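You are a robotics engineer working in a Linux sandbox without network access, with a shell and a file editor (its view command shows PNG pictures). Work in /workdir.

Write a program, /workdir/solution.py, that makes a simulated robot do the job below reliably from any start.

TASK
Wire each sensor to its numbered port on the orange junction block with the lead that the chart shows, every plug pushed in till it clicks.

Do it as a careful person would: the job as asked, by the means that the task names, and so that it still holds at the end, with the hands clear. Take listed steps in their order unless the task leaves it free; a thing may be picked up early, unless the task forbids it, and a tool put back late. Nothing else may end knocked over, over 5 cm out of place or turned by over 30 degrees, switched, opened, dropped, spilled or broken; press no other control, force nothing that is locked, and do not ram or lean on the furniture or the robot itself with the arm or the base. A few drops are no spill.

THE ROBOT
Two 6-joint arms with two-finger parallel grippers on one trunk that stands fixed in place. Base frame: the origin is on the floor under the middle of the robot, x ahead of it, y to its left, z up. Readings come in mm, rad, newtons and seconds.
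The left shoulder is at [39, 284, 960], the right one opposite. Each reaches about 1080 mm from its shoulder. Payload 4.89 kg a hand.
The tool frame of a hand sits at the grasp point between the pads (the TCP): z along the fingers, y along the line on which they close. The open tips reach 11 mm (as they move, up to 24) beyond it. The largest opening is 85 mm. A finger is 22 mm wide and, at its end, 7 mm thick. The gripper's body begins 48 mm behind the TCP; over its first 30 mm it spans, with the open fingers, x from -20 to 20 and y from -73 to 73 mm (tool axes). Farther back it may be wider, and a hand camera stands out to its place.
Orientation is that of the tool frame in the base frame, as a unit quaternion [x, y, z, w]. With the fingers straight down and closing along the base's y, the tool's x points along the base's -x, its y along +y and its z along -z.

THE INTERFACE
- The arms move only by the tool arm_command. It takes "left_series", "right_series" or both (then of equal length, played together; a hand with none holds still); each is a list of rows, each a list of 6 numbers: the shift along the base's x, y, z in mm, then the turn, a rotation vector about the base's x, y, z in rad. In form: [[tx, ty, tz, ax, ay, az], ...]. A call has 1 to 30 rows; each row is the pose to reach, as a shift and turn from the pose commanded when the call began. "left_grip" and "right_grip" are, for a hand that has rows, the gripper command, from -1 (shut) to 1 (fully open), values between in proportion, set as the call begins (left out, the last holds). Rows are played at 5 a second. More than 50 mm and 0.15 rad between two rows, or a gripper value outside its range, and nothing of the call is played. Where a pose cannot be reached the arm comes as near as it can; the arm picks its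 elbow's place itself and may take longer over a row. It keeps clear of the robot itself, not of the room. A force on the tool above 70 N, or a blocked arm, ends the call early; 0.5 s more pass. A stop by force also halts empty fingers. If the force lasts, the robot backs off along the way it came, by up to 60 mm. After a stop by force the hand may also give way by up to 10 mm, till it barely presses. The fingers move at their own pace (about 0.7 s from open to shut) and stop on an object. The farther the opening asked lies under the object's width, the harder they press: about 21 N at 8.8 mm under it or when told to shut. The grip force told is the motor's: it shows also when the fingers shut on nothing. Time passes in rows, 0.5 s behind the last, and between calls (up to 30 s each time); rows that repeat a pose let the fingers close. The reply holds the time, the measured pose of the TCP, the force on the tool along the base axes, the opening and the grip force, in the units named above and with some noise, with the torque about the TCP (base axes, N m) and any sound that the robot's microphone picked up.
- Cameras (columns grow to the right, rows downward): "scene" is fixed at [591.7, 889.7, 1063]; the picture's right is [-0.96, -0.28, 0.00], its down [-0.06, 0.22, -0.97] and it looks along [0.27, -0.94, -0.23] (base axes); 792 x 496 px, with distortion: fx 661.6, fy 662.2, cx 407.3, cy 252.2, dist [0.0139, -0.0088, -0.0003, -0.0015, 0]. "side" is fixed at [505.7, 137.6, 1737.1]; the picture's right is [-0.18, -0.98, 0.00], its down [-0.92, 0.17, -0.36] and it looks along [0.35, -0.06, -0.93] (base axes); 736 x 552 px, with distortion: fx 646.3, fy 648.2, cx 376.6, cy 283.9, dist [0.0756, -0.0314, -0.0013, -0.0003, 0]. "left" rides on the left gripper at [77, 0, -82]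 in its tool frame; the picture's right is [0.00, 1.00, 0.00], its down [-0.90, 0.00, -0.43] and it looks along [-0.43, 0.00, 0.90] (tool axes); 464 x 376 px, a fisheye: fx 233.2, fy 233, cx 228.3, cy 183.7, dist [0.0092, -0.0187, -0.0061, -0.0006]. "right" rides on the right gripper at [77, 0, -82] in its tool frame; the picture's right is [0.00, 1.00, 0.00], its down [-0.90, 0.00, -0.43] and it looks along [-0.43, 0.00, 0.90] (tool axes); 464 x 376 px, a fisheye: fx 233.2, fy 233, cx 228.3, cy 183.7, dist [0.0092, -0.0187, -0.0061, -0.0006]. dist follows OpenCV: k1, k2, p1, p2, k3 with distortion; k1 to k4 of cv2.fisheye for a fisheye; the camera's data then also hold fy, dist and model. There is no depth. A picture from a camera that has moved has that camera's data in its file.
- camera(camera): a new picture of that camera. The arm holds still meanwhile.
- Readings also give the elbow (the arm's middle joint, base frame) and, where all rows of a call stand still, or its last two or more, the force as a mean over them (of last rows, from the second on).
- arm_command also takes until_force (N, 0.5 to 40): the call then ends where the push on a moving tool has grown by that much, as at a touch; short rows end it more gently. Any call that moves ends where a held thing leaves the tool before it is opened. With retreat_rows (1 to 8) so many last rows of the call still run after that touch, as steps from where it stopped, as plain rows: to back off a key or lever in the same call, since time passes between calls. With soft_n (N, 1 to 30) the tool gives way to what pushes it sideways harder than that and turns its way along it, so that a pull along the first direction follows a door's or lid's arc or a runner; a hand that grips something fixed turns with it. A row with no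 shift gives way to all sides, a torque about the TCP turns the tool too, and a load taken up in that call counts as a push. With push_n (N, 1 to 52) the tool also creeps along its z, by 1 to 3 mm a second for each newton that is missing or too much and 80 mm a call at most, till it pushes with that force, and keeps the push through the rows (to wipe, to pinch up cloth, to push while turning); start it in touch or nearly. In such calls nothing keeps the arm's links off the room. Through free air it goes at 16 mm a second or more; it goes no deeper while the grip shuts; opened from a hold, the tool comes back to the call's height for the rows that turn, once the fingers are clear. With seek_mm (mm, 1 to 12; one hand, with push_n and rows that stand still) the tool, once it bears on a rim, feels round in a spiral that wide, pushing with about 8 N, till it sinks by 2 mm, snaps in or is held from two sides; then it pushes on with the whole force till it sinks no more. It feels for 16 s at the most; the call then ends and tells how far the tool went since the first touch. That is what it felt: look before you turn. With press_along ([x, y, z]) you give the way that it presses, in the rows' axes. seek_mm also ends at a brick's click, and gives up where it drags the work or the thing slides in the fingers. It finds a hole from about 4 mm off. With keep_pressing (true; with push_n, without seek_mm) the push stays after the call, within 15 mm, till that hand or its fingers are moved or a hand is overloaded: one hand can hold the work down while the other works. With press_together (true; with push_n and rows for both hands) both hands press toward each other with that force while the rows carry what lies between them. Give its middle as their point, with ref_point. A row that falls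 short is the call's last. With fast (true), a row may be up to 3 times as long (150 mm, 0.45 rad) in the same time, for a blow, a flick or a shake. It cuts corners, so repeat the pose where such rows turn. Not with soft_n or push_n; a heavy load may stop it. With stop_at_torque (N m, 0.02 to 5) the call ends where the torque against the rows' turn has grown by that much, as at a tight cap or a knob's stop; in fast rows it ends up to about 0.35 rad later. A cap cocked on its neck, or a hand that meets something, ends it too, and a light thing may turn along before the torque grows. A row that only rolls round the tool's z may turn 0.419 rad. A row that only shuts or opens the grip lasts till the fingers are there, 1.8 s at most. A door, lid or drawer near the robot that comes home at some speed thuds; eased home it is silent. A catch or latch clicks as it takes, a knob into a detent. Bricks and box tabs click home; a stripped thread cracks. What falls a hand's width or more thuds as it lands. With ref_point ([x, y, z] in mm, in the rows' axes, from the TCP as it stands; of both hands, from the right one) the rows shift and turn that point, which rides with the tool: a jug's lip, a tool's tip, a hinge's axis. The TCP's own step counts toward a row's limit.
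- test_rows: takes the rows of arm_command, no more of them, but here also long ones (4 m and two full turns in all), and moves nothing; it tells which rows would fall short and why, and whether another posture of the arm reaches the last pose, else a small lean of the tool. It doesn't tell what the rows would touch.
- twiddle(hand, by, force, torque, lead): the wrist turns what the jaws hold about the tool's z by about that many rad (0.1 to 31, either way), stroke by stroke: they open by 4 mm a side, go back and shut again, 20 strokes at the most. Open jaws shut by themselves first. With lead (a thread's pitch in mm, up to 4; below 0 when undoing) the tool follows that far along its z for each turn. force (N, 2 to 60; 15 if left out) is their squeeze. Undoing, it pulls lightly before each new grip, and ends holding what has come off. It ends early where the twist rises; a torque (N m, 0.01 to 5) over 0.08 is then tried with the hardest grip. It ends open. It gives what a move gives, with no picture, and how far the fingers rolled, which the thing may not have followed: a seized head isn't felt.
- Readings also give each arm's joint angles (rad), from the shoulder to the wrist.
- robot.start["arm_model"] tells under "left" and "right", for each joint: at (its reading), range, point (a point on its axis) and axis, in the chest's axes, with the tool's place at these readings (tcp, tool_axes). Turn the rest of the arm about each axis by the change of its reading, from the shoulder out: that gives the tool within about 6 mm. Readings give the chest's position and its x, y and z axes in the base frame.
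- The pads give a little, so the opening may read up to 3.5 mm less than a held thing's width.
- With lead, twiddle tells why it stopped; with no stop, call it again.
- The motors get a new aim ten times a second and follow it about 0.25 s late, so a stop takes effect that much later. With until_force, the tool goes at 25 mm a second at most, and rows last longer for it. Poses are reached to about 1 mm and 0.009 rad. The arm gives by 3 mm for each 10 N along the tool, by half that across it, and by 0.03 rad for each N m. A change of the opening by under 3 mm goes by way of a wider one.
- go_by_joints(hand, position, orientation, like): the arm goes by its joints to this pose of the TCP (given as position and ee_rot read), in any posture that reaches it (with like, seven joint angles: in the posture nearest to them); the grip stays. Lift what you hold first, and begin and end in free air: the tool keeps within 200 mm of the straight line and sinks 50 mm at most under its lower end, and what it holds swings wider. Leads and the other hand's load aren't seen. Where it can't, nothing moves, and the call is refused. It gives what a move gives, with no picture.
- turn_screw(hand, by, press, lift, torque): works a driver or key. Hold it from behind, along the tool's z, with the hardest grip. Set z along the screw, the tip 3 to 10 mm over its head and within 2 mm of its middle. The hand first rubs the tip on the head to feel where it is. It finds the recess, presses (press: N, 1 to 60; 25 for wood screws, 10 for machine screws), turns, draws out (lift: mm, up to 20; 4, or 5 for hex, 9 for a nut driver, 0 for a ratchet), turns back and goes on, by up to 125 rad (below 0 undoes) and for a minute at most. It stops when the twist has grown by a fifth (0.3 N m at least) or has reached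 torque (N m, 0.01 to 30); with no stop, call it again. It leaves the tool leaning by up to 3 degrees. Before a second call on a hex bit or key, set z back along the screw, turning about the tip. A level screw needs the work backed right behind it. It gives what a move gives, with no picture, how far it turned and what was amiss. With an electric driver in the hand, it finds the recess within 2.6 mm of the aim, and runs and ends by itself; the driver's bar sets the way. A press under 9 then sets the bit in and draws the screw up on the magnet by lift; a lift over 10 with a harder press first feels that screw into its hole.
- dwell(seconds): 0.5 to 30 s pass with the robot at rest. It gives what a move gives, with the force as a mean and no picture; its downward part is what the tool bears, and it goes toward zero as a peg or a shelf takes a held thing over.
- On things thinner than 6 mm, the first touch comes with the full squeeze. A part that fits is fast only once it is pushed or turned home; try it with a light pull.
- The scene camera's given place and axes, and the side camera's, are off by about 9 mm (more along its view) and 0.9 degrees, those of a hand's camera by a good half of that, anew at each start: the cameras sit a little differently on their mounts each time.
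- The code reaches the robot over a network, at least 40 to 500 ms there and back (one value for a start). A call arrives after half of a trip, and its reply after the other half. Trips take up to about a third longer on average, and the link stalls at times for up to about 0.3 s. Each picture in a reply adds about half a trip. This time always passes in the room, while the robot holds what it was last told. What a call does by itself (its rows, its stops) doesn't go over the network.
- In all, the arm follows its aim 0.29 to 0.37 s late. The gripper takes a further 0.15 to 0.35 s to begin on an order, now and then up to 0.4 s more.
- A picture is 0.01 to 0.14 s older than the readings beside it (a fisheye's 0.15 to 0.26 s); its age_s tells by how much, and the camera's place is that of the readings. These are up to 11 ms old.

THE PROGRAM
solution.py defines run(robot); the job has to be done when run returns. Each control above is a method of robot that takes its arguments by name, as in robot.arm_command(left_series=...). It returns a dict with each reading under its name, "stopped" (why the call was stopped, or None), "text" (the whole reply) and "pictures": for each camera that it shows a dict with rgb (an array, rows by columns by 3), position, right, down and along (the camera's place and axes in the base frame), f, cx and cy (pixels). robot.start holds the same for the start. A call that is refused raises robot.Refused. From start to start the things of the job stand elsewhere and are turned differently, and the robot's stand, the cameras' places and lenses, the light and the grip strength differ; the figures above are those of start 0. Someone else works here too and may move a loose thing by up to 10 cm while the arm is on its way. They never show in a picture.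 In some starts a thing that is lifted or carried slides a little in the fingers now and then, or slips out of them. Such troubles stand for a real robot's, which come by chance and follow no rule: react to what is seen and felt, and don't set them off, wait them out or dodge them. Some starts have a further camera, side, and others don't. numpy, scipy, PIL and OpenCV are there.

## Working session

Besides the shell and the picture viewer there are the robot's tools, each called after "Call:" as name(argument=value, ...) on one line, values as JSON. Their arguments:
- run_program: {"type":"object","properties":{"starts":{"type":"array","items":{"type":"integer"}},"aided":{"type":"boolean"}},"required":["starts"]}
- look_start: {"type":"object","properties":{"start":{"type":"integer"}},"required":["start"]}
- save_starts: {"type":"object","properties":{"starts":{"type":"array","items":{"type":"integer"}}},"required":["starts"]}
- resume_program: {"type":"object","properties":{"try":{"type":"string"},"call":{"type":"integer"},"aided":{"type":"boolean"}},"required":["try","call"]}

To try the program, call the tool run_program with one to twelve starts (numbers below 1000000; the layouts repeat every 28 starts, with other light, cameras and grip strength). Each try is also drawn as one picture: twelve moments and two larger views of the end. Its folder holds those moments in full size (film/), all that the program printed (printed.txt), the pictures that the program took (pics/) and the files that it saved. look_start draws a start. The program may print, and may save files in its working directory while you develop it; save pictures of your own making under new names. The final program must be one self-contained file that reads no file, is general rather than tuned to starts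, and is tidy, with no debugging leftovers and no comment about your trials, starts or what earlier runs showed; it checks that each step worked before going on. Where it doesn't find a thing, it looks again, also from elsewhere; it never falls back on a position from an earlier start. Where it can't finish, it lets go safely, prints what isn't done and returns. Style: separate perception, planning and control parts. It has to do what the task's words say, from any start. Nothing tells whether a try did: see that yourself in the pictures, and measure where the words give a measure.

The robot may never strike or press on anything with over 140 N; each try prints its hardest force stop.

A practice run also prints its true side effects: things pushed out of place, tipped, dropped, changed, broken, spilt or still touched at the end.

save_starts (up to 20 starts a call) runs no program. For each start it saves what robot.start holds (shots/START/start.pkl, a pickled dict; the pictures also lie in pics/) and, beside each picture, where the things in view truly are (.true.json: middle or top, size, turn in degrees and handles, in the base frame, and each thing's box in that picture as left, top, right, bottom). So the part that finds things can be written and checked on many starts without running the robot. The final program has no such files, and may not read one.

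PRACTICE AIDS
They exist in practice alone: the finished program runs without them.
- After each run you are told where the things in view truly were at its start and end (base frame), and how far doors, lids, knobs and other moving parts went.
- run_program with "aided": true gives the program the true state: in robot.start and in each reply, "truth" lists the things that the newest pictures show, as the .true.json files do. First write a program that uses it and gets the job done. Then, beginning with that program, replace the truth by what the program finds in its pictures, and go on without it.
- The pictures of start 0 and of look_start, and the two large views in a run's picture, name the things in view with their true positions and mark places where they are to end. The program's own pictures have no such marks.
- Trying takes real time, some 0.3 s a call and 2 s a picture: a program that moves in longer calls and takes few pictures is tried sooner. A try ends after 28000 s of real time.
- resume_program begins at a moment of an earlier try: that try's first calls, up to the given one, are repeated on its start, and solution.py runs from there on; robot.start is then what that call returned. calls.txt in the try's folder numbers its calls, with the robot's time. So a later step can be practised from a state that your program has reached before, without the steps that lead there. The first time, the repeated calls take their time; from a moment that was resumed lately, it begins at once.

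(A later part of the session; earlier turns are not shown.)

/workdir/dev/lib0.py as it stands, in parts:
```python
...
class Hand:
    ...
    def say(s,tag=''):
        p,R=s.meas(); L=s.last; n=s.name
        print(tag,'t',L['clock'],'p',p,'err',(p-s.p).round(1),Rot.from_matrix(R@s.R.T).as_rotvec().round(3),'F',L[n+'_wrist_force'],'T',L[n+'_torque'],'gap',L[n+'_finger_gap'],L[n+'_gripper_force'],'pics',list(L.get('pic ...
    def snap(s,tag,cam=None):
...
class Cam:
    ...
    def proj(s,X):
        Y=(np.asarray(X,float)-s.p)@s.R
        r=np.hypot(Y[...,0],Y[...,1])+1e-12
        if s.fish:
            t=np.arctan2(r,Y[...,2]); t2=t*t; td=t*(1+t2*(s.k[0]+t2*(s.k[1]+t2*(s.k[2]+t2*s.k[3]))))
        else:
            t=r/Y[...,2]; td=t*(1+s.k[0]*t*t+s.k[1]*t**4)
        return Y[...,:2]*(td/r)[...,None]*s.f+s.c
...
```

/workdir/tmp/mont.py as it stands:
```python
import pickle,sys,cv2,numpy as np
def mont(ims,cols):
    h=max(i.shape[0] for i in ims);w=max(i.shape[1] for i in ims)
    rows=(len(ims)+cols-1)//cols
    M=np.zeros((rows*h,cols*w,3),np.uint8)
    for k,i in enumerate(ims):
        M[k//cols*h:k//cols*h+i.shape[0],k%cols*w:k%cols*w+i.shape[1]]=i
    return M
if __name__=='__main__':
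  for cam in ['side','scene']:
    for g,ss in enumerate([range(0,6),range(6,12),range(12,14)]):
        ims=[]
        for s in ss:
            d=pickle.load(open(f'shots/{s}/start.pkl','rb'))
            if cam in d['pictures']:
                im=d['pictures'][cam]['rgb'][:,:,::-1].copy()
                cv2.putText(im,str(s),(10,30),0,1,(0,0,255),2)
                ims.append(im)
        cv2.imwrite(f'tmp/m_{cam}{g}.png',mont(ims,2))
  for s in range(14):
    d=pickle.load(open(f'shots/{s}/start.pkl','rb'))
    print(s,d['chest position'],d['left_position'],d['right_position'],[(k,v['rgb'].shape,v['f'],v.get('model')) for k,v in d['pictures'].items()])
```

Call:
run_program(starts=[0], aided=true)

```text
start 0: the program ran to its end; ended at 26 s after 17 calls; force stops 0; side effects: none; picture: runs/004_start0/film.png
truly, at the start (base frame, mm): yellow lead middle [986.0, 301.0, 743.0]; yellow plug middle [974.0, 156.0, 747.0], turned -178.0 degrees; yellow plug middle [1019.0, 160.0, 747.0], turned -177.0 degrees; green lead middle [868.0, -322.0, 743.0]; green plug middle [879.0, -177.0, 747.0], turned 165.0 degrees; green plug middle [923.0, -187.0, 747.0], turned 165.0 degrees; black lead middle [922.0, 400.0, 743.0]; black plug middle [913.0, 256.0, 747.0], turned -177.0 degrees; black plug middle [957.0, 260.0, 747.0], turned -176.0 degrees; blue lead middle [921.0, -10.0, 743.0]; blue plug middle [873.0, 127.0, 747.0], turned -172.0 degrees; blue plug middle [918.0, 135.0, 747.0], turned -172.0 degrees; purple lead middle [1012.0, -200.0, 743.0]; purple plug middle [974.0, -64.0, 747.0], turned -172.0 degrees; purple plug middle [1012.0, -54.0, 747.0], turned -168.0 degrees
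truly, at the end (base frame, mm): yellow lead middle [986.0, 301.0, 743.0]; yellow plug middle [974.0, 156.0, 747.0], turned -178.0 degrees; yellow plug middle [1019.0, 160.0, 747.0], turned -177.0 degrees; green lead middle [868.0, -322.0, 743.0]; green plug middle [879.0, -177.0, 747.0], turned 165.0 degrees; green plug middle [923.0, -187.0, 747.0], turned 165.0 degrees; black lead middle [922.0, 400.0, 743.0]; black plug middle [913.0, 256.0, 747.0], turned -177.0 degrees; black plug middle [957.0, 260.0, 747.0], turned -176.0 degrees; blue lead middle [921.0, -10.0, 743.0]; blue plug middle [873.0, 127.0, 747.0], turned -172.0 degrees; blue plug middle [918.0, 135.0, 747.0], turned -172.0 degrees; purple lead middle [1012.0, -200.0, 743.0]; purple plug middle [974.0, -64.0, 747.0], turned -172.0 degrees; purple plug middle [1012.0, -54.0, 747.0], turned -168.0 degrees
[ 0.04551398  0.26379582  0.          1.84662557  2.20552672  0.44720893
 -1.46539094]
 t 6.1 p [ 599.6   42.9 1074.7] err [-0.4  0.1  0.5] [-0.002  0.001  0.001] F [-0.2, 0.6, -0.4] T [0.01, 0.0, 0.02] gap 85.3 0.0 pics []
```

```bash
cd /workdir; cat > tmp/t3.py <<'E'
import sys; sys.path.insert(0,'dev'); sys.path.insert(0,'tmp')
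from lib0 import *
from mont import mont
ims=[]
for k in ['side28','back28','back85']:
    d=pickle.load(open(f'runs/004_start0/{k}.pkl','rb')); c=Cam(d['pictures']['left']); p=np.array(d['right_position'])
    s=2.5
    zz,xx=np.mgrid[-290:40:1/s,-115:115:1/s]
    X=p+np.stack([-xx,0*xx,-zz],-1); uv=c.proj(X).astype(np.float32)
    im=cv2.remap(c.rgb[:,:,::-1],uv[...,0],uv[...,1],cv2.INTER_CUBIC); im=(255*(im/255.)**.55).astype(np.uint8)
    for x in range(-100,101,20): cv2.line(im,(int((x+115)*s),0),(int((x+115)*s),2000),(0,0,255) if x==0 else (0,200,200),1); cv2.putText(im,str(x),(int((x+115)*s)-12,815),0,.4,(0,0,255))
    for z in range(-280,41,20): cv2.line(im,(0,int((z+290)*s)),(2000,int((z+290)*s)),(0,0,255) if z==0 else (0,200,200),1); cv2.putText(im,str(z),(0,int((z+290)*s)),0,.4,(0,0,255))
    ims.append(im)
cv2.imwrite('tmp/v.png',mont(ims,3))
E
python3 tmp/t3.py
```

```text
(no output)
```

View /workdir/tmp/v.png

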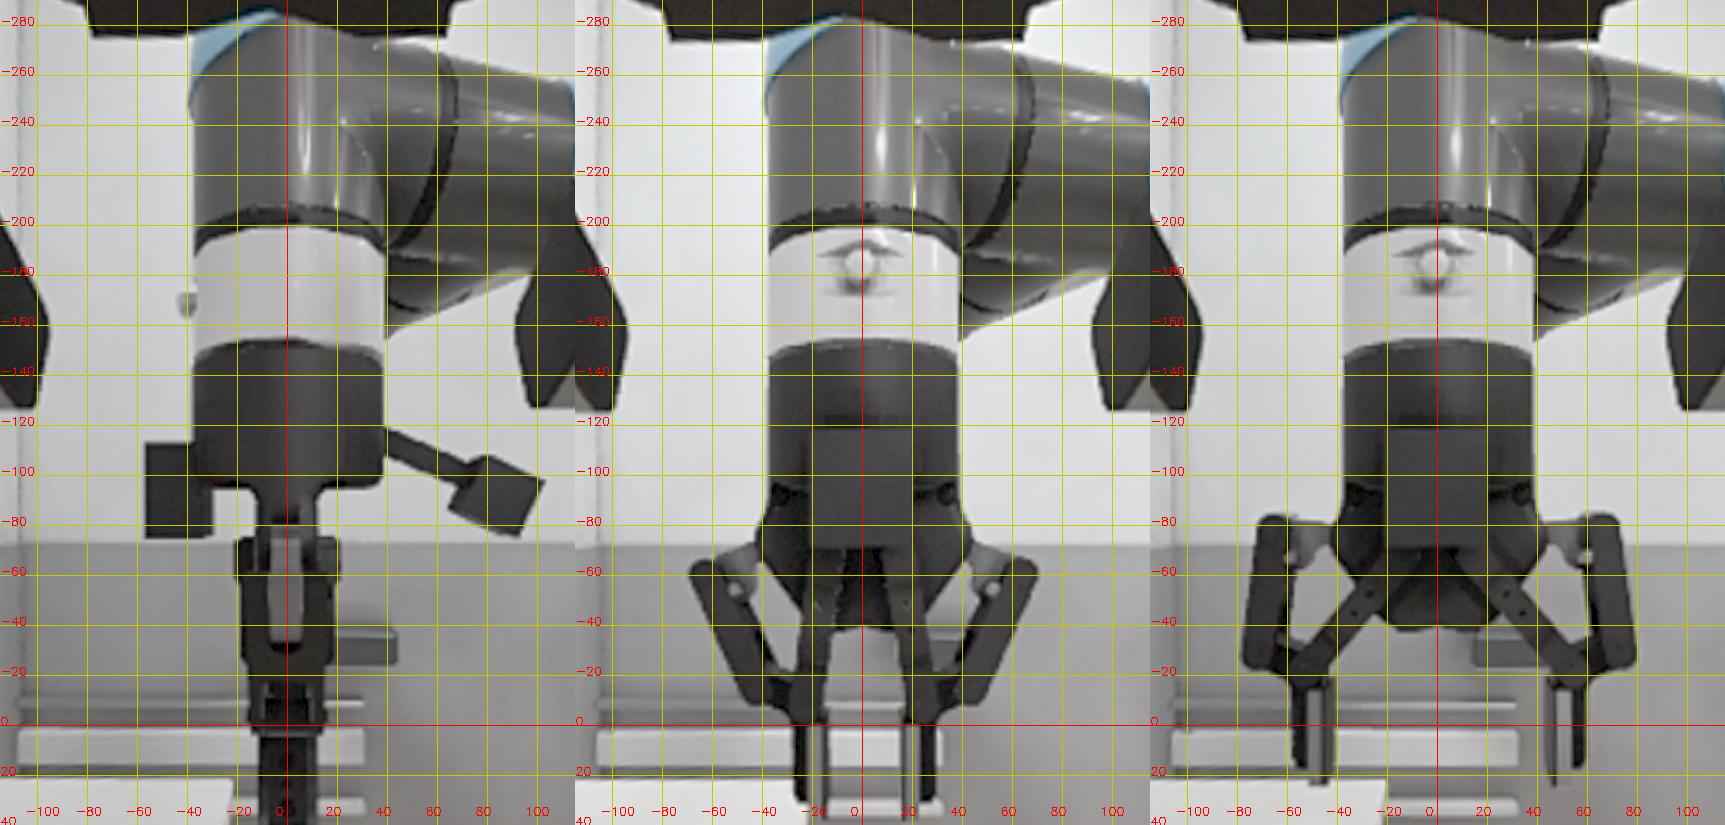

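```bash
cd /workdir; mkdir -p src; cat > src/00_head.py <<'E'
"""Wire each sensor to the port that the chart gives it.

Perception  calibrates the hand cameras on the sockets, reads the chart, finds plugs and cables.
Planning    chooses the next plug, a grip for it and the poses that take it to its socket.
Control     moves the arms and checks every step.

Lengths are in mm and angles in rad, in the base frame unless a name says otherwise.
"""
from dataclasses import dataclass, field
from itertools import product

import cv2
import numpy as np
from scipy import ndimage
from scipy.optimize import least_squares, linear_sum_assignment
from scipy.spatial import cKDTree
from scipy.spatial.transform import Rotation

SIDES = ("left", "right")
OUTWARD = {"left": 1.0, "right": -1.0}
AHEAD, LEFTWARD, UP = np.eye(3)

# A plug, measured back from its tip: black pin, metal nut, coloured body, strain relief.
PIN_END, NUT_END, BODY_END, PLUG_LENGTH = 10.0, 23.0, 43.0, 55.0
PIN_RADIUS, PLUG_RADIUS = 4.0, 7.0
CABLE_LENGTH = 450.0

# The junction block and the sensors.
BLOCK_LENGTH = 250.0
SOCKET_HEIGHT = 40.0
LABEL_TO_PORT = 20.0

# The hand, in its tool frame.
CAMERA_PLACE = np.array([77.0, 0.0, -82.0])
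FINGER_TIP, PAD_HALF_WIDTH, FULL_OPENING = 23.5, 11.0, 85.0


class Trouble(Exception):
    """A step did not work."""


def unit(v):
    v = np.asarray(v, float)
    return v / (np.linalg.norm(v, axis=-1, keepdims=True) + 1e-12)


def level(v):
    """The horizontal part of a vector."""
    return np.asarray(v, float) * [1.0, 1.0, 0.0]


def turn(rotation_vector):
    return Rotation.from_rotvec(rotation_vector).as_matrix()


def turn_between(start_axes, end_axes):
    return Rotation.from_matrix(end_axes @ start_axes.T).as_rotvec()


def angle_between(a, b):
    return float(np.arccos(np.clip(unit(a) @ unit(b), -1.0, 1.0)))


def frame(z, x_hint):
    """Axes (as columns) with the given z, and with x as near to the hint as can be."""
    z = unit(z)
    x = unit(x_hint - z * (x_hint @ z))
    return np.column_stack([x, np.cross(z, x), z])


def ramp(value, zero_at, one_at):
    return np.clip((value - zero_at) / (one_at - zero_at), 0.0, 1.0)


@dataclass
class Pose:
    place: np.ndarray
    axes: np.ndarray

    def shifted(self, by):
        return Pose(self.place + by, self.axes)

    def to_base(self, points):
        return points @ self.axes.T + self.place

    def from_base(self, points):
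        return (points - self.place) @ self.axes


E
cat > src/30_kin.py <<'E'
# ======================================================================================
# Planning
# ======================================================================================

class Kinematics:
    """Reach and roll limits of one arm, in the elbow-up posture that it starts in."""

    UPPER_ARM, FOREARM, SIDE_OFFSET, WRIST_LINK, HAND_LENGTH = 425.0, 392.0, 134.0, 100.0, 242.0
    LONGEST_STRETCH = 811.0
    ROLL_LIMIT = 2.98

    def __init__(self, side, start):
        self.sign = -OUTWARD[side]
        self.root = np.add(start["chest position"], start["arm_model"][side]["point"][0])

    def wrist(self, place, z):
        """The wrist's centre, the direction of the link before it, and the arm plane's normal."""
        centre = place - self.HAND_LENGTH * z
        x, y, _ = centre - self.root
        heading = np.arctan2(y, x) - self.sign * np.arcsin(min(1.0, self.SIDE_OFFSET / np.hypot(x, y)))
        across = np.array([-np.sin(heading), np.cos(heading), 0.0])
        return centre, unit(np.cross(z, across)), across

    def spare_reach(self, place, z):
        centre, link, across = self.wrist(place, z)
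        span = centre - self.WRIST_LINK * link - self.root
        return self.LONGEST_STRETCH - np.linalg.norm(span - across * (span @ across))

    def roll(self, pose):
        x, _, z = pose.axes.T
        _, link, _ = self.wrist(pose.place, z)
        return np.arctan2(np.cross(x, link) @ z, -link @ x)

    def reaches(self, pose):
        z = pose.axes[:, 2]
        if self.spare_reach(pose.place, z) < 0:
            return False
        _, _, across = self.wrist(pose.place, z)
        return abs(z @ across) < 0.95 and abs(self.roll(pose)) < self.ROLL_LIMIT

    def drawn_in(self, place, z):
        """The place itself, or the first one toward the shoulder that the arm reaches."""
        while self.spare_reach(place, z) < -0.5:
            place = place + unit(level(self.root - place + self.HAND_LENGTH * z))
        return place

    def between(self, start, end, share):
        """A pose on the straight way, rolled round the side that the last joint allows."""
        z = unit((1 - share) * start.axes[:, 2] + share * end.axes[:, 2])
        place = self.drawn_in((1 - share) * start.place + share * end.place, z)
        roll = np.clip((1 - share) * self.roll(start) + share * self.roll(end), -3.03, 3.03)
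        return Pose(place, turn(roll * z) @ frame(z, -self.wrist(place, z)[1]))

    def path(self, start, goals, step, step_angle):
        """Poses through the goals that lie at most a step and a step angle apart."""
        poses = []
        for goal in goals:
            count = max(1, int(np.ceil(np.linalg.norm(goal.place - start.place) / step)))
            for _ in range(6):
                leg = [self.between(start, goal, i / count) for i in range(count + 1)]
                excess = max(max(np.linalg.norm(b.place - a.place) / step,
                                 np.linalg.norm(turn_between(a.axes, b.axes)) / step_angle)
                             for a, b in zip(leg, leg[1:]))
                if excess <= 1.02:
                    break
                count = int(np.ceil(count * excess))
            poses += leg[1:]
            start = poses[-1]
        return poses


def camera_pose(camera_place, heading, lean):
    """The hand's pose with its camera at a place, the fingers leaning from straight down toward a heading."""
    heading = unit(level(heading))
    axes = frame(np.sin(lean) * heading - np.cos(lean) * UP, -heading)
    return Pose(camera_place - axes @ CAMERA_PLACE, axes)


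def aimed_pose(target, heading, slant, distance):
    """The hand's pose that shows a target clear of the fingers, along a sight line slanted from the vertical."""
    heading = unit(level(heading))
    sight = np.sin(slant) * heading - np.cos(slant) * UP
    return camera_pose(target - distance * sight, heading, slant - 0.25)


E
cat > src/50_arm.py <<'E'
# ======================================================================================
# Control
# ======================================================================================

class Arms:
    """Moves both arms and keeps their latest readings."""

    ROWS_PER_CALL = 20

    def __init__(self, robot):
        self.robot = robot
        self.readings = dict(robot.start)
        self.kinematics = {side: Kinematics(side, robot.start) for side in SIDES}
        self.sounds = []

    def pose(self, side):
        return Pose(np.array(self.readings[f"{side}_position"], float),
                    Rotation.from_quat(self.readings[f"{side}_ee_rot"]).as_matrix())

    def gap(self, side):
        return self.readings[f"{side}_finger_gap"]

    def force(self, side):
        return np.array(self.readings.get(f"{side}_mean force", self.readings[f"{side}_wrist_force"]), float)

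    def picture(self, side):
        return self.robot.camera(camera=side)["pictures"][side]

    def play(self, paths, openings=None, **options):
        """Play one call of poses for one hand or both. Returns why it stopped early, or None."""
        for side, path in paths.items():
            now = self.pose(side)
            options[f"{side}_series"] = [
                [*(pose.place - now.place).tolist(), *turn_between(now.axes, pose.axes).tolist()] for pose in path]
        for side, opening in (openings or {}).items():
            options[f"{side}_grip"] = 2.0 * opening / FULL_OPENING - 1.0
        self.readings = self.robot.arm_command(**options)
        if self.readings.get("heard"):
            self.sounds.append(str(self.readings["heard"]))
        return self.readings["stopped"]

    def move(self, goals, openings=None, step=40.0, step_angle=0.125, **options):
        """Take each named hand through its list of poses and let it settle. Returns why it stopped, or None."""
        paths = {side: self.kinematics[side].path(self.pose(side), poses, step, step_angle)
                 for side, poses in goals.items()}
        length = max(map(len, paths.values())) + 1
        paths = {side: path + path[-1:] * (length - len(path)) for side, path in paths.items()}
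        for first in range(0, length, self.ROWS_PER_CALL):
            part = {side: path[first:first + self.ROWS_PER_CALL] for side, path in paths.items()}
            stopped = self.play(part, openings if first == 0 else None, **options)
            if stopped:
                return stopped
            if any(np.linalg.norm(self.pose(side).place - path[-1].place) > 8.0
                   or np.linalg.norm(turn_between(self.pose(side).axes, path[-1].axes)) > 0.022
                   for side, path in part.items()):
                return "the arm fell short"
        return None

    def grip(self, side, opening):
        self.play({side: [self.pose(side)] * 3}, {side: opening})


E
cat > dev/e4.py <<'E'
import pickle
def run(robot):
    A=Arms(robot); data=[]
    def go(goals,tag):
        print(tag,[A.kinematics[s].reaches(p) for s,p in goals.items()],A.move({s:[p] for s,p in goals.items()}),[(A.pose(s).place-p.place).round(1) for s,p in goals.items()])
        for s in goals:
            r=robot.camera(camera=s)
            data.append(dict(tag=tag,side=s,pic=r['pictures'][s],readings={k:v for k,v in A.readings.items() if k!='pictures'},truth=r.get('truth')))
    go({s:camera_pose(np.array([620,OUTWARD[s]*150,1120.]),AHEAD,0.1) for s in SIDES},'look')
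    T=[t for t in data[-1]['truth']+data[-2]['truth'] if 'plug' in t['name']]
    C=np.mean([t['centre'] for t in T],0)*[1,1,0]+[-143,20,780]
    go({s:aimed_pose(C+[0,OUTWARD[s]*140,0],AHEAD,0.1,260) for s in SIDES},'over')
    go({s:aimed_pose(C+[0,OUTWARD[s]*150,0],turn(-OUTWARD[s]*0.8*UP)@AHEAD,0.55,190) for s in SIDES},'in')
    go({s:aimed_pose(C+[0,OUTWARD[s]*170,0],AHEAD,0.65,170) for s in SIDES},'low')
    go({s:aimed_pose(C+[0,OUTWARD[s]*170,0],turn(OUTWARD[s]*1.3*UP)@AHEAD,-0.2,170) for s in SIDES},'out')
    go({s:aimed_pose(C+[330,OUTWARD[s]*120,70],AHEAD,1.05,300) for s in SIDES},'chart')
    pickle.dump(data,open('data.pkl','wb'))
E
cat src/00_head.py src/30_kin.py src/50_arm.py dev/e4.py > solution.py
```

```text
(no output)
```

Call:
run_program(starts=[0,8], aided=true)

```text
start 0: the program ran to its end; ended at 20 s after 18 calls; force stops 0; side effects: none; picture: runs/005_start0/film.png
truly, at the start (base frame, mm): yellow lead middle [986.0, 301.0, 743.0]; yellow plug middle [974.0, 156.0, 747.0], turned -178.0 degrees; yellow plug middle [1019.0, 160.0, 747.0], turned -177.0 degrees; green lead middle [868.0, -322.0, 743.0]; green plug middle [879.0, -177.0, 747.0], turned 165.0 degrees; green plug middle [923.0, -187.0, 747.0], turned 165.0 degrees; black lead middle [922.0, 400.0, 743.0]; black plug middle [913.0, 256.0, 747.0], turned -177.0 degrees; black plug middle [957.0, 260.0, 747.0], turned -176.0 degrees; blue lead middle [921.0, -10.0, 743.0]; blue plug middle [873.0, 127.0, 747.0], turned -172.0 degrees; blue plug middle [918.0, 135.0, 747.0], turned -172.0 degrees; purple lead middle [1012.0, -200.0, 743.0]; purple plug middle [974.0, -64.0, 747.0], turned -172.0 degrees; purple plug middle [1012.0, -54.0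, 747.0], turned -168.0 degrees
truly, at the end (base frame, mm): yellow lead middle [986.0, 301.0, 743.0]; yellow plug middle [974.0, 156.0, 747.0], turned -178.0 degrees; yellow plug middle [1019.0, 160.0, 747.0], turned -177.0 degrees; green lead middle [868.0, -322.0, 743.0]; green plug middle [879.0, -177.0, 747.0], turned 165.0 degrees; green plug middle [923.0, -187.0, 747.0], turned 165.0 degrees; black lead middle [922.0, 400.0, 743.0]; black plug middle [913.0, 256.0, 747.0], turned -177.0 degrees; black plug middle [957.0, 260.0, 747.0], turned -176.0 degrees; blue lead middle [921.0, -10.0, 743.0]; blue plug middle [873.0, 127.0, 747.0], turned -172.0 degrees; blue plug middle [918.0, 135.0, 747.0], turned -172.0 degrees; purple lead middle [1012.0, -200.0, 743.0]; purple plug middle [974.0, -64.0, 747.0], turned -172.0 degrees; purple plug middle [1012.0, -54.0, 747.0], turned -168.0 degrees; wiring chart middle [1183.0, -47.0, 873.0], turned -102.0 degrees
look [np.True_, np.True_] None [array([-0. , -0.2, -0.1]), array([-0.5,  0.5,  0.1])]
over [np.True_, False] None [array([-0.5,  0.5,  0.7]), array([-7.7, -3.9,  0.3])]
in [np.True_, np.True_] None [array([-0.1, -0.1,  0.2]), array([ 1.1, -0.3, -0.9])]
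low [np.True_, np.True_] None [array([ 0.7, -0.1, -0.7]), array([-0.2,  0.3,  0.6])]
out [np.True_, np.True_] None [array([-0.8,  0.1,  0. ]), array([ 0.1,  0.1, -0.3])]
chart [np.True_, np.True_] None [array([ 0.2, -0.2, -0.1]), array([ 0.3, -0.1,  0.7])]

start 8: the program ran to its end; ended at 26 s after 18 calls; force stops 0; side effects: none; picture: runs/005_start8/film.png
truly, at the start (base frame, mm): yellow lead middle [942.0, 31.0, 748.0]; yellow plug middle [999.0, -102.0, 747.0], turned -150.0 degrees; yellow plug middle [1036.0, -77.0, 747.0], turned -152.0 degrees; green lead middle [880.0, -482.0, 743.0]; green plug middle [863.0, -338.0, 747.0], turned 176.0 degrees; green plug middle [908.0, -339.0, 747.0], turned 176.0 degrees; black lead middle [963.0, 237.0, 743.0]; black plug middle [905.0, 104.0, 747.0], turned 163.0 degrees; black plug middle [949.0, 93.0, 747.0], turned 164.0 degrees; blue lead middle [922.0, -173.0, 743.0]; blue plug middle [872.0, -40.0, 747.0], turned -166.0 degrees; blue plug middle [915.0, -27.0, 747.0], turned -166.0 degrees; purple lead middle [1043.0, -401.0, 743.0]; purple plug middle [971.0, -275.0, 747.0], turned -161.0 degrees; purple plug middle [1014.0, -259.0, 747.0], turned -161.0 degrees
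truly, at the end (base frame, mm): yellow lead middle [942.0, 31.0, 748.0]; yellow plug middle [999.0, -102.0, 747.0], turned -150.0 degrees; yellow plug middle [1036.0, -77.0, 747.0], turned -152.0 degrees; green lead middle [880.0, -482.0, 743.0]; green plug middle [863.0, -338.0, 747.0], turned 176.0 degrees; green plug middle [908.0, -339.0, 747.0], turned 176.0 degrees; black lead middle [963.0, 237.0, 743.0]; black plug middle [905.0, 104.0, 747.0], turned 163.0 degrees; black plug middle [949.0, 93.0, 747.0], turned 164.0 degrees; blue lead middle [922.0, -173.0, 743.0]; blue plug middle [872.0, -40.0, 747.0], turned -166.0 degrees; blue plug middle [915.0, -27.0, 747.0], turned -166.0 degrees; purple lead middle [1043.0, -401.0, 743.0]; purple plug middle [971.0, -275.0, 747.0], turned -161.0 degrees; purple plug middle [1014.0, -259.0, 747.0], turned -161.0 degrees; wiring chart middle [1172.0, -81.0, 873.0], turned -91.0 degrees
look [np.True_, np.True_] None [array([-0.6, -0.2, -0.7]), array([-0.1,  1. , -0.3])]
over [False, np.True_] None [array([-15.1,   7.5,   0.9]), array([-0.9, -0.2, -0.3])]
in [np.True_, np.True_] None [array([ 0.1, -0.1, -0.4]), array([ 1. , -1.1,  0.6])]
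low [np.True_, np.True_] None [array([0.5, 0.4, 0.3]), array([ 0.1, -0.2, -0.2])]
out [np.True_, np.True_] None [array([-0.5, -0.3, -0.6]), array([-0.3,  0.6,  0.7])]
chart [np.True_, np.True_] None [array([-0. ,  0.5,  0.1]), array([ 0.3, -0.3, -0.8])]
```

```bash
cd /workdir; cat > tmp/showd.py <<'E'
import sys,pickle,cv2,numpy as np
sys.path.insert(0,'/workdir/tmp')
from mont import mont
D=pickle.load(open(sys.argv[1]+'/data.pkl','rb'))
ims=[]
for d in D:
    im=d['pic']['rgb'][::-1,::-1,::-1].copy(); cv2.putText(im,d['tag']+' '+d['side'],(5,18),0,0.6,(0,0,255),2); ims.append(im)
cv2.imwrite('tmp/v.png',mont(ims,4))
E
python3 tmp/showd.py runs/005_start8
```

```text
(no output)
```

View /workdir/tmp/v.png

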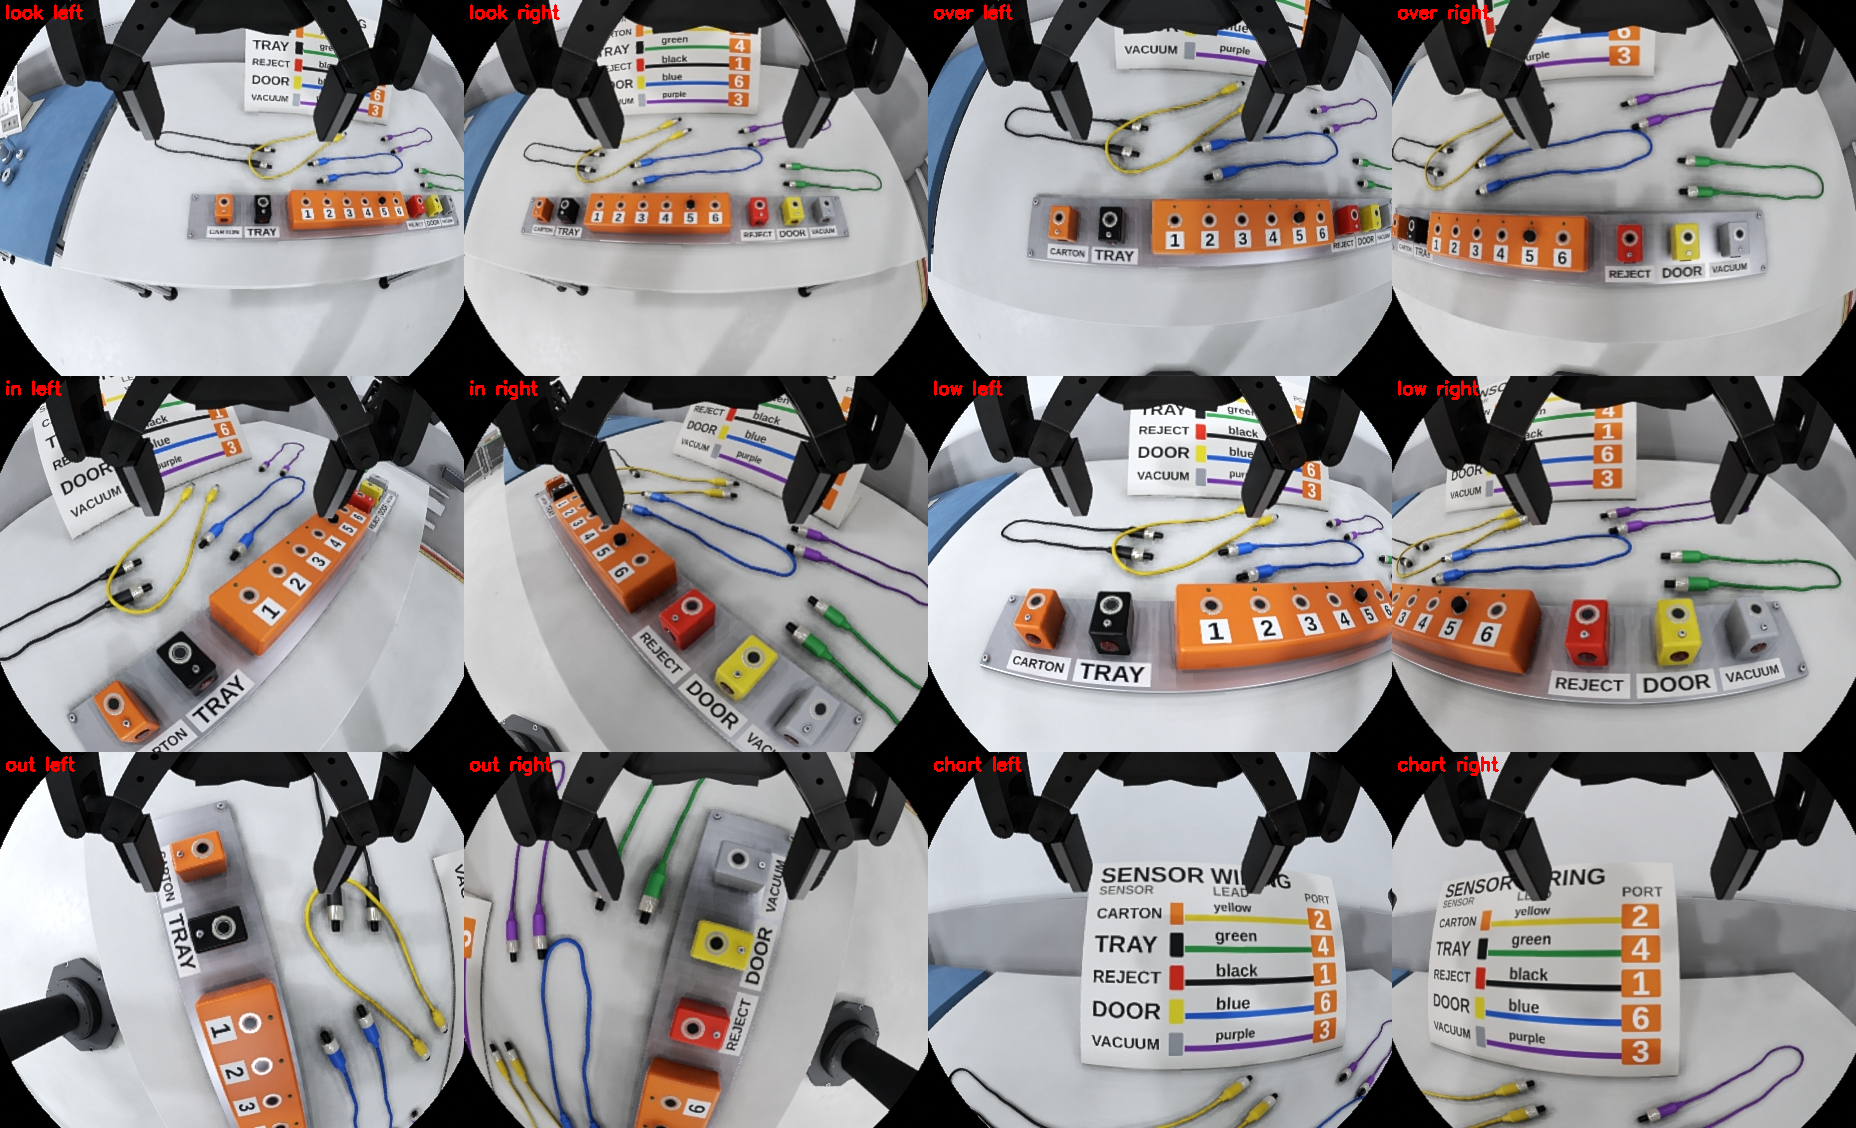

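```bash
cd /workdir; python3 - <<'E'
s=open('dev/e4.py').read()
i=s.index("        print(tag,"); j=s.index("\n",i)
s=s[:i]+"        w=A.move({s:[p] for s,p in goals.items()})\n        if w: print(tag,w)"+s[j:]
open('dev/e4.py','w').write(s)
E
cat src/00_head.py src/30_kin.py src/50_arm.py dev/e4.py > solution.py
```

```text
(no output)
```

Call:
run_program(starts=[1,3,4,5,6,9,10,11], aided=true)

```text
start 1: the program ran to its end; ended at 19 s after 18 calls; force stops 0; side effects: none; picture: runs/006_start1/film.png
truly, at the start (base frame, mm): yellow lead middle [998.0, 370.0, 743.0]; yellow plug middle [914.0, 252.0, 747.0], turned 152.0 degrees; yellow plug middle [954.0, 232.0, 747.0], turned 152.0 degrees; green lead middle [807.0, -297.0, 743.0]; green plug middle [830.0, -152.0, 747.0], turned 79.0 degrees; green plug middle [871.0, -170.0, 747.0], turned 153.0 degrees; black lead middle [849.0, 452.0, 743.0]; black plug middle [812.0, 312.0, 747.0], turned 173.0 degrees; black plug middle [857.0, 308.0, 747.0], turned 172.0 degrees; blue lead middle [856.0, -62.0, 743.0]; blue plug middle [817.0, 56.0, 747.0], turned -178.0 degrees; blue plug middle [862.0, 59.0, 747.0], turned -179.0 degrees; purple lead middle [928.0, -283.0, 743.0]; purple plug middle [931.0, -138.0, 747.0], turned 168.0 degrees; purple plug middle [975.0, -145.0, 747.0], turned 168.0 degrees
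truly, at the end (base frame, mm): yellow lead middle [998.0, 370.0, 743.0]; yellow plug middle [914.0, 252.0, 747.0], turned 152.0 degrees; yellow plug middle [954.0, 232.0, 747.0], turned 152.0 degrees; green lead middle [807.0, -297.0, 743.0]; green plug middle [830.0, -152.0, 747.0], turned 79.0 degrees; green plug middle [871.0, -170.0, 747.0], turned 153.0 degrees; black lead middle [849.0, 452.0, 743.0]; black plug middle [812.0, 312.0, 747.0], turned 173.0 degrees; black plug middle [857.0, 308.0, 747.0], turned 172.0 degrees; blue lead middle [856.0, -62.0, 743.0]; blue plug middle [817.0, 56.0, 747.0], turned -178.0 degrees; blue plug middle [862.0, 59.0, 747.0], turned -179.0 degrees; purple lead middle [928.0, -283.0, 743.0]; purple plug middle [931.0, -138.0, 747.0], turned 168.0 degrees; purple plug middle [975.0, -145.0, 747.0], turned 168.0 degrees; wiring chart middle [1113.0, -17.0, 873.0], turned -87.0 degrees

start 3: the program ran to its end; ended at 20 s after 18 calls; force stops 0; side effects: none; picture: runs/006_start3/film.png
truly, at the start (base frame, mm): yellow lead middle [944.0, 163.0, 743.0]; yellow plug middle [932.0, 18.0, 747.0], turned -178.0 degrees; yellow plug middle [977.0, 21.0, 747.0], turned -178.0 degrees; green lead middle [804.0, -410.0, 743.0]; green plug middle [823.0, -264.0, 747.0], turned 81.0 degrees; green plug middle [864.0, -281.0, 747.0], turned 157.0 degrees; black lead middle [887.0, 327.0, 743.0]; black plug middle [826.0, 195.0, 747.0], turned 162.0 degrees; black plug middle [870.0, 183.0, 747.0], turned 162.0 degrees; blue lead middle [856.0, -163.0, 743.0]; blue plug middle [882.0, -33.0, 747.0], turned 152.0 degrees; blue plug middle [922.0, -53.0, 747.0], turned 152.0 degrees; purple lead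 middle [957.0, -403.0, 743.0]; purple plug middle [910.0, -266.0, 747.0], turned -172.0 degrees; purple plug middle [955.0, -258.0, 747.0], turned -172.0 degrees
truly, at the end (base frame, mm): yellow lead middle [944.0, 163.0, 743.0]; yellow plug middle [932.0, 18.0, 747.0], turned -178.0 degrees; yellow plug middle [977.0, 21.0, 747.0], turned -178.0 degrees; green lead middle [804.0, -410.0, 743.0]; green plug middle [823.0, -264.0, 747.0], turned 81.0 degrees; green plug middle [864.0, -281.0, 747.0], turned 157.0 degrees; black lead middle [887.0, 327.0, 743.0]; black plug middle [826.0, 195.0, 747.0], turned 162.0 degrees; black plug middle [870.0, 183.0, 747.0], turned 162.0 degrees; blue lead middle [856.0, -163.0, 743.0]; blue plug middle [882.0, -33.0, 747.0], turned 152.0 degrees; blue plug middle [922.0, -53.0, 747.0], turned 152.0 degrees; purple lead middle [957.0, -403.0, 743.0]; purple plug middle [910.0, -266.0, 747.0], turned -172.0 degrees; purple plug middle [955.0, -258.0, 747.0], turned -172.0 degrees; wiring chart middle [1118.0, -118.0, 873.0], turned -93.0 degrees

start 4: the program ran to its end; ended at 21 s after 18 calls; force stops 0; side effects: none; picture: runs/006_start4/film.png
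truly, at the start (base frame, mm): yellow lead middle [1000.0, 225.0, 743.0]; yellow plug middle [947.0, 89.0, 747.0], turned 166.0 degrees; yellow plug middle [991.0, 80.0, 747.0], turned 166.0 degrees; green lead middle [880.0, -323.0, 743.0]; green plug middle [887.0, -178.0, 747.0], turned 167.0 degrees; green plug middle [931.0, -187.0, 747.0], turned 167.0 degrees; black lead middle [936.0, 419.0, 743.0]; black plug middle [910.0, 276.0, 747.0], turned 177.0 degrees; black plug middle [955.0, 275.0, 747.0], turned 177.0 degrees; blue lead middle [874.0, 42.0, 743.0]; blue plug middle [886.0, 188.0, 747.0], turned 157.0 degrees; blue plug middle [928.0, 172.0, 747.0], turned 158.0 degrees; purple lead middle [1004.0, -211.0, 743.0]; purple plug middle [971.0, -70.0, 747.0], turned -178.0 degrees; purple plug middle [1016.0, -66.0, 747.0], turned -178.0 degrees
truly, at the end (base frame, mm): yellow lead middle [1000.0, 225.0, 743.0]; yellow plug middle [947.0, 89.0, 747.0], turned 166.0 degrees; yellow plug middle [991.0, 80.0, 747.0], turned 166.0 degrees; green lead middle [880.0, -323.0, 743.0]; green plug middle [887.0, -178.0, 747.0], turned 167.0 degrees; green plug middle [931.0, -187.0, 747.0], turned 167.0 degrees; black lead middle [936.0, 419.0, 743.0]; black plug middle [910.0, 276.0, 747.0], turned 177.0 degrees; black plug middle [955.0, 275.0, 747.0], turned 177.0 degrees; blue lead middle [874.0, 42.0, 743.0]; blue plug middle [886.0, 188.0, 747.0], turned 157.0 degrees; blue plug middle [928.0, 172.0, 747.0], turned 158.0 degrees; purple lead middle [1004.0, -211.0, 743.0]; purple plug middle [971.0, -70.0, 747.0], turned -178.0 degrees; purple plug middle [1016.0, -66.0, 747.0], turned -178.0 degrees; wiring chart middle [1195.0, 77.0, 873.0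], turned -102.0 degrees

start 5: the program ran to its end; ended at 20 s after 18 calls; force stops 0; side effects: none; picture: runs/006_start5/film.png
truly, at the start (base frame, mm): yellow lead middle [973.0, 172.0, 743.0]; yellow plug middle [975.0, 35.0, 747.0], turned -166.0 degrees; yellow plug middle [1021.0, 28.0, 747.0], turned -168.0 degrees; green lead middle [939.0, -360.0, 743.0]; green plug middle [891.0, -224.0, 747.0], turned -171.0 degrees; green plug middle [935.0, -215.0, 747.0], turned -171.0 degrees; black lead middle [919.0, 333.0, 743.0]; black plug middle [870.0, 197.0, 747.0], turned 168.0 degrees; black plug middle [926.0, 186.0, 747.0], turned 176.0 degrees; blue lead middle [868.0, -37.0, 743.0]; blue plug middle [870.0, 109.0, 747.0], turned 162.0 degrees; blue plug middle [913.0, 97.0, 747.0], turned 162.0 degrees; purple lead middle [969.0, -196.0, 743.0]; purple plug middle [966.0, -48.0, 747.0], turned 152.0 degrees; purple plug middle [1007.0, -67.0, 747.0], turned 153.0 degrees
truly, at the end (base frame, mm): yellow lead middle [973.0, 172.0, 743.0]; yellow plug middle [975.0, 35.0, 747.0], turned -166.0 degrees; yellow plug middle [1021.0, 28.0, 747.0], turned -168.0 degrees; green lead middle [939.0, -360.0, 743.0]; green plug middle [891.0, -224.0, 747.0], turned -171.0 degrees; green plug middle [935.0, -215.0, 747.0], turned -171.0 degrees; black lead middle [919.0, 333.0, 743.0]; black plug middle [870.0, 197.0, 747.0], turned 168.0 degrees; black plug middle [926.0, 186.0, 747.0], turned 176.0 degrees; blue lead middle [868.0, -37.0, 743.0]; blue plug middle [870.0, 109.0, 747.0], turned 162.0 degrees; blue plug middle [913.0, 97.0, 747.0], turned 162.0 degrees; purple lead middle [969.0, -196.0, 743.0]; purple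 plug middle [966.0, -48.0, 747.0], turned 152.0 degrees; purple plug middle [1007.0, -67.0, 747.0], turned 153.0 degrees; wiring chart middle [1177.0, -110.0, 873.0], turned -81.0 degrees

start 6: the program ran to its end; ended at 18 s after 18 calls; force stops 0; side effects: none; picture: runs/006_start6/film.png
truly, at the start (base frame, mm): yellow lead middle [939.0, 389.0, 743.0]; yellow plug middle [944.0, 244.0, 747.0], turned -173.0 degrees; yellow plug middle [986.0, 253.0, 747.0], turned -177.0 degrees; green lead middle [823.0, -258.0, 743.0]; green plug middle [815.0, -114.0, 747.0], turned 173.0 degrees; green plug middle [859.0, -118.0, 747.0], turned 173.0 degrees; black lead middle [912.0, 440.0, 745.0]; black plug middle [825.0, 333.0, 747.0], turned 157.0 degrees; black plug middle [867.0, 294.0, 747.0], turned 166.0 degrees; blue lead middle [828.0, 68.0, 743.0]; blue plug middle [853.0, 213.0, 747.0], turned 149.0 degrees; blue plug middle [893.0, 192.0, 747.0], turned 150.0 degrees; purple lead middle [941.0, -49.0, 743.0]; purple plug middle [909.0, 92.0, 747.0], turned -178.0 degrees; purple plug middle [954.0, 95.0, 747.0], turned -178.0 degrees
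truly, at the end (base frame, mm): yellow lead middle [939.0, 389.0, 743.0]; yellow plug middle [944.0, 244.0, 747.0], turned -173.0 degrees; yellow plug middle [986.0, 253.0, 747.0], turned -177.0 degrees; green lead middle [823.0, -258.0, 743.0]; green plug middle [815.0, -114.0, 747.0], turned 173.0 degrees; green plug middle [859.0, -118.0, 747.0], turned 173.0 degrees; black lead middle [912.0, 440.0, 745.0]; black plug middle [825.0, 333.0, 747.0], turned 157.0 degrees; black plug middle [867.0, 294.0, 747.0], turned 166.0 degrees; blue lead middle [828.0, 68.0, 743.0]; blue plug middle [853.0, 213.0, 747.0], turned 149.0 degrees; blue plug middle [893.0, 192.0, 747.0], turned 150.0 degrees; purple lead middle [941.0, -49.0, 743.0]; purple plug middle [909.0, 92.0, 747.0], turned -178.0 degrees; purple plug middle [954.0, 95.0, 747.0], turned -178.0 degrees; wiring chart middle [1128.0, 157.0, 873.0], turned -87.0 degrees

start 9: the program ran to its end; ended at 25 s after 18 calls; force stops 0; side effects: none; picture: runs/006_start9/film.png
truly, at the start (base frame, mm): yellow lead middle [958.0, 265.0, 743.0]; yellow plug middle [968.0, 120.0, 747.0], turned -170.0 degrees; yellow plug middle [1013.0, 130.0, 747.0], turned -168.0 degrees; green lead middle [992.0, -404.0, 743.0]; green plug middle [900.0, -291.0, 747.0], turned -151.0 degrees; green plug middle [939.0, -268.0, 747.0], turned -152.0 degrees; black lead middle [847.0, 322.0, 744.0]; black plug middle [843.0, 178.0, 749.0], turned -96.0 degrees; black plug middle [881.0, 190.0, 747.0], turned 17.0 degrees; blue lead middle [915.0, -159.0, 743.0]; blue plug middle [911.0, -16.0, 747.0], turned 175.0 degrees; blue plug middle [956.0, -18.0, 747.0], turned 175.0 degrees; purple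 lead middle [1030.0, -292.0, 743.0]; purple plug middle [960.0, -165.0, 747.0], turned -162.0 degrees; purple plug middle [1002.0, -150.0, 747.0], turned -162.0 degrees
truly, at the end (base frame, mm): yellow lead middle [958.0, 265.0, 743.0]; yellow plug middle [968.0, 120.0, 747.0], turned -170.0 degrees; yellow plug middle [1013.0, 130.0, 747.0], turned -168.0 degrees; green lead middle [992.0, -404.0, 743.0]; green plug middle [900.0, -291.0, 747.0], turned -151.0 degrees; green plug middle [939.0, -268.0, 747.0], turned -152.0 degrees; black lead middle [847.0, 322.0, 744.0]; black plug middle [843.0, 178.0, 749.0], turned -96.0 degrees; black plug middle [881.0, 190.0, 747.0], turned 17.0 degrees; blue lead middle [915.0, -159.0, 743.0]; blue plug middle [911.0, -16.0, 747.0], turned 175.0 degrees; blue plug middle [956.0, -18.0, 747.0], turned 175.0 degrees; purple lead middle [1030.0, -292.0, 743.0]; purple plug middle [960.0, -165.0, 747.0], turned -162.0 degrees; purple plug middle [1002.0, -150.0, 747.0], turned -162.0 degrees; wiring chart middle [1221.0, -62.0, 873.0], turned -86.0 degrees

start 10: the program ran to its end; ended at 24 s after 18 calls; force stops 0; side effects: none; picture: runs/006_start10/film.png
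truly, at the start (base frame, mm): yellow lead middle [973.0, 290.0, 743.0]; yellow plug middle [961.0, 143.0, 747.0], turned -167.0 degrees; yellow plug middle [1005.0, 155.0, 747.0], turned -166.0 degrees; green lead middle [934.0, -297.0, 743.0]; green plug middle [894.0, -158.0, 747.0], turned -175.0 degrees; green plug middle [938.0, -152.0, 747.0], turned -175.0 degrees; black lead middle [938.0, 429.0, 743.0]; black plug middle [879.0, 297.0, 747.0], turned 163.0 degrees; black plug middle [922.0, 285.0, 747.0], turned 163.0 degrees; blue lead middle [884.0, 13.0, 743.0]; blue plug middle [864.0, 156.0, 747.0], turned 177.0 degrees; blue plug middle [909.0, 155.0, 747.0], turned 177.0 degrees; purple lead middle [984.0, -204.0, 743.0]; purple plug middle [948.0, -63.0, 747.0], turned -179.0 degrees; purple plug middle [993.0, -61.0, 747.0], turned -177.0 degrees
truly, at the end (base frame, mm): yellow lead middle [973.0, 290.0, 743.0]; yellow plug middle [961.0, 143.0, 747.0], turned -167.0 degrees; yellow plug middle [1005.0, 155.0, 747.0], turned -166.0 degrees; green lead middle [934.0, -297.0, 743.0]; green plug middle [894.0, -158.0, 747.0], turned -175.0 degrees; green plug middle [938.0, -152.0, 747.0], turned -175.0 degrees; black lead middle [938.0, 429.0, 743.0]; black plug middle [879.0, 297.0, 747.0], turned 163.0 degrees; black plug middle [922.0, 285.0, 747.0], turned 163.0 degrees; blue lead middle [884.0, 13.0, 743.0]; blue plug middle [864.0, 156.0, 747.0], turned 177.0 degrees; blue plug middle [909.0, 155.0, 747.0], turned 177.0 degrees; purple lead middle [984.0, -204.0, 743.0]; purple plug middle [948.0, -63.0, 747.0], turned -179.0 degrees; purple plug middle [993.0, -61.0, 747.0], turned -177.0 degrees; wiring chart middle [1147.0, 114.0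, 873.0], turned -92.0 degrees

start 11: the program ran to its end; ended at 18 s after 18 calls; force stops 0; side effects: none; picture: runs/006_start11/film.png
truly, at the start (base frame, mm): yellow lead middle [972.0, 240.0, 743.0]; yellow plug middle [926.0, 103.0, 747.0], turned 169.0 degrees; yellow plug middle [971.0, 95.0, 747.0], turned 169.0 degrees; green lead middle [832.0, -381.0, 743.0]; green plug middle [848.0, -237.0, 747.0], turned 163.0 degrees; green plug middle [892.0, -249.0, 747.0], turned 163.0 degrees; black lead middle [829.0, 341.0, 743.0]; black plug middle [852.0, 198.0, 747.0], turned -163.0 degrees; black plug middle [895.0, 212.0, 747.0], turned -163.0 degrees; blue lead middle [861.0, -136.0, 743.0]; blue plug middle [899.0, 0.0, 747.0], turned 160.0 degrees; blue plug middle [942.0, -14.0, 747.0], turned 160.0 degrees; purple lead middle [925.0, -317.0, 743.0]; purple plug middle [926.0, -172.0, 747.0], turned 169.0 degrees; purple plug middle [971.0, -180.0, 747.0], turned 169.0 degrees
truly, at the end (base frame, mm): yellow lead middle [972.0, 240.0, 743.0]; yellow plug middle [926.0, 103.0, 747.0], turned 169.0 degrees; yellow plug middle [971.0, 95.0, 747.0], turned 169.0 degrees; green lead middle [832.0, -381.0, 743.0]; green plug middle [848.0, -237.0, 747.0], turned 163.0 degrees; green plug middle [892.0, -249.0, 747.0], turned 163.0 degrees; black lead middle [829.0, 341.0, 743.0]; black plug middle [852.0, 198.0, 747.0], turned -163.0 degrees; black plug middle [895.0, 212.0, 747.0], turned -163.0 degrees; blue lead middle [861.0, -136.0, 743.0]; blue plug middle [899.0, 0.0, 747.0], turned 160.0 degrees; blue plug middle [942.0, -14.0, 747.0], turned 160.0 degrees; purple lead middle [925.0, -317.0, 743.0];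 purple plug middle [926.0, -172.0, 747.0], turned 169.0 degrees; purple plug middle [971.0, -180.0, 747.0], turned 169.0 degrees; wiring chart middle [1100.0, -76.0, 873.0], turned -90.0 degrees
```

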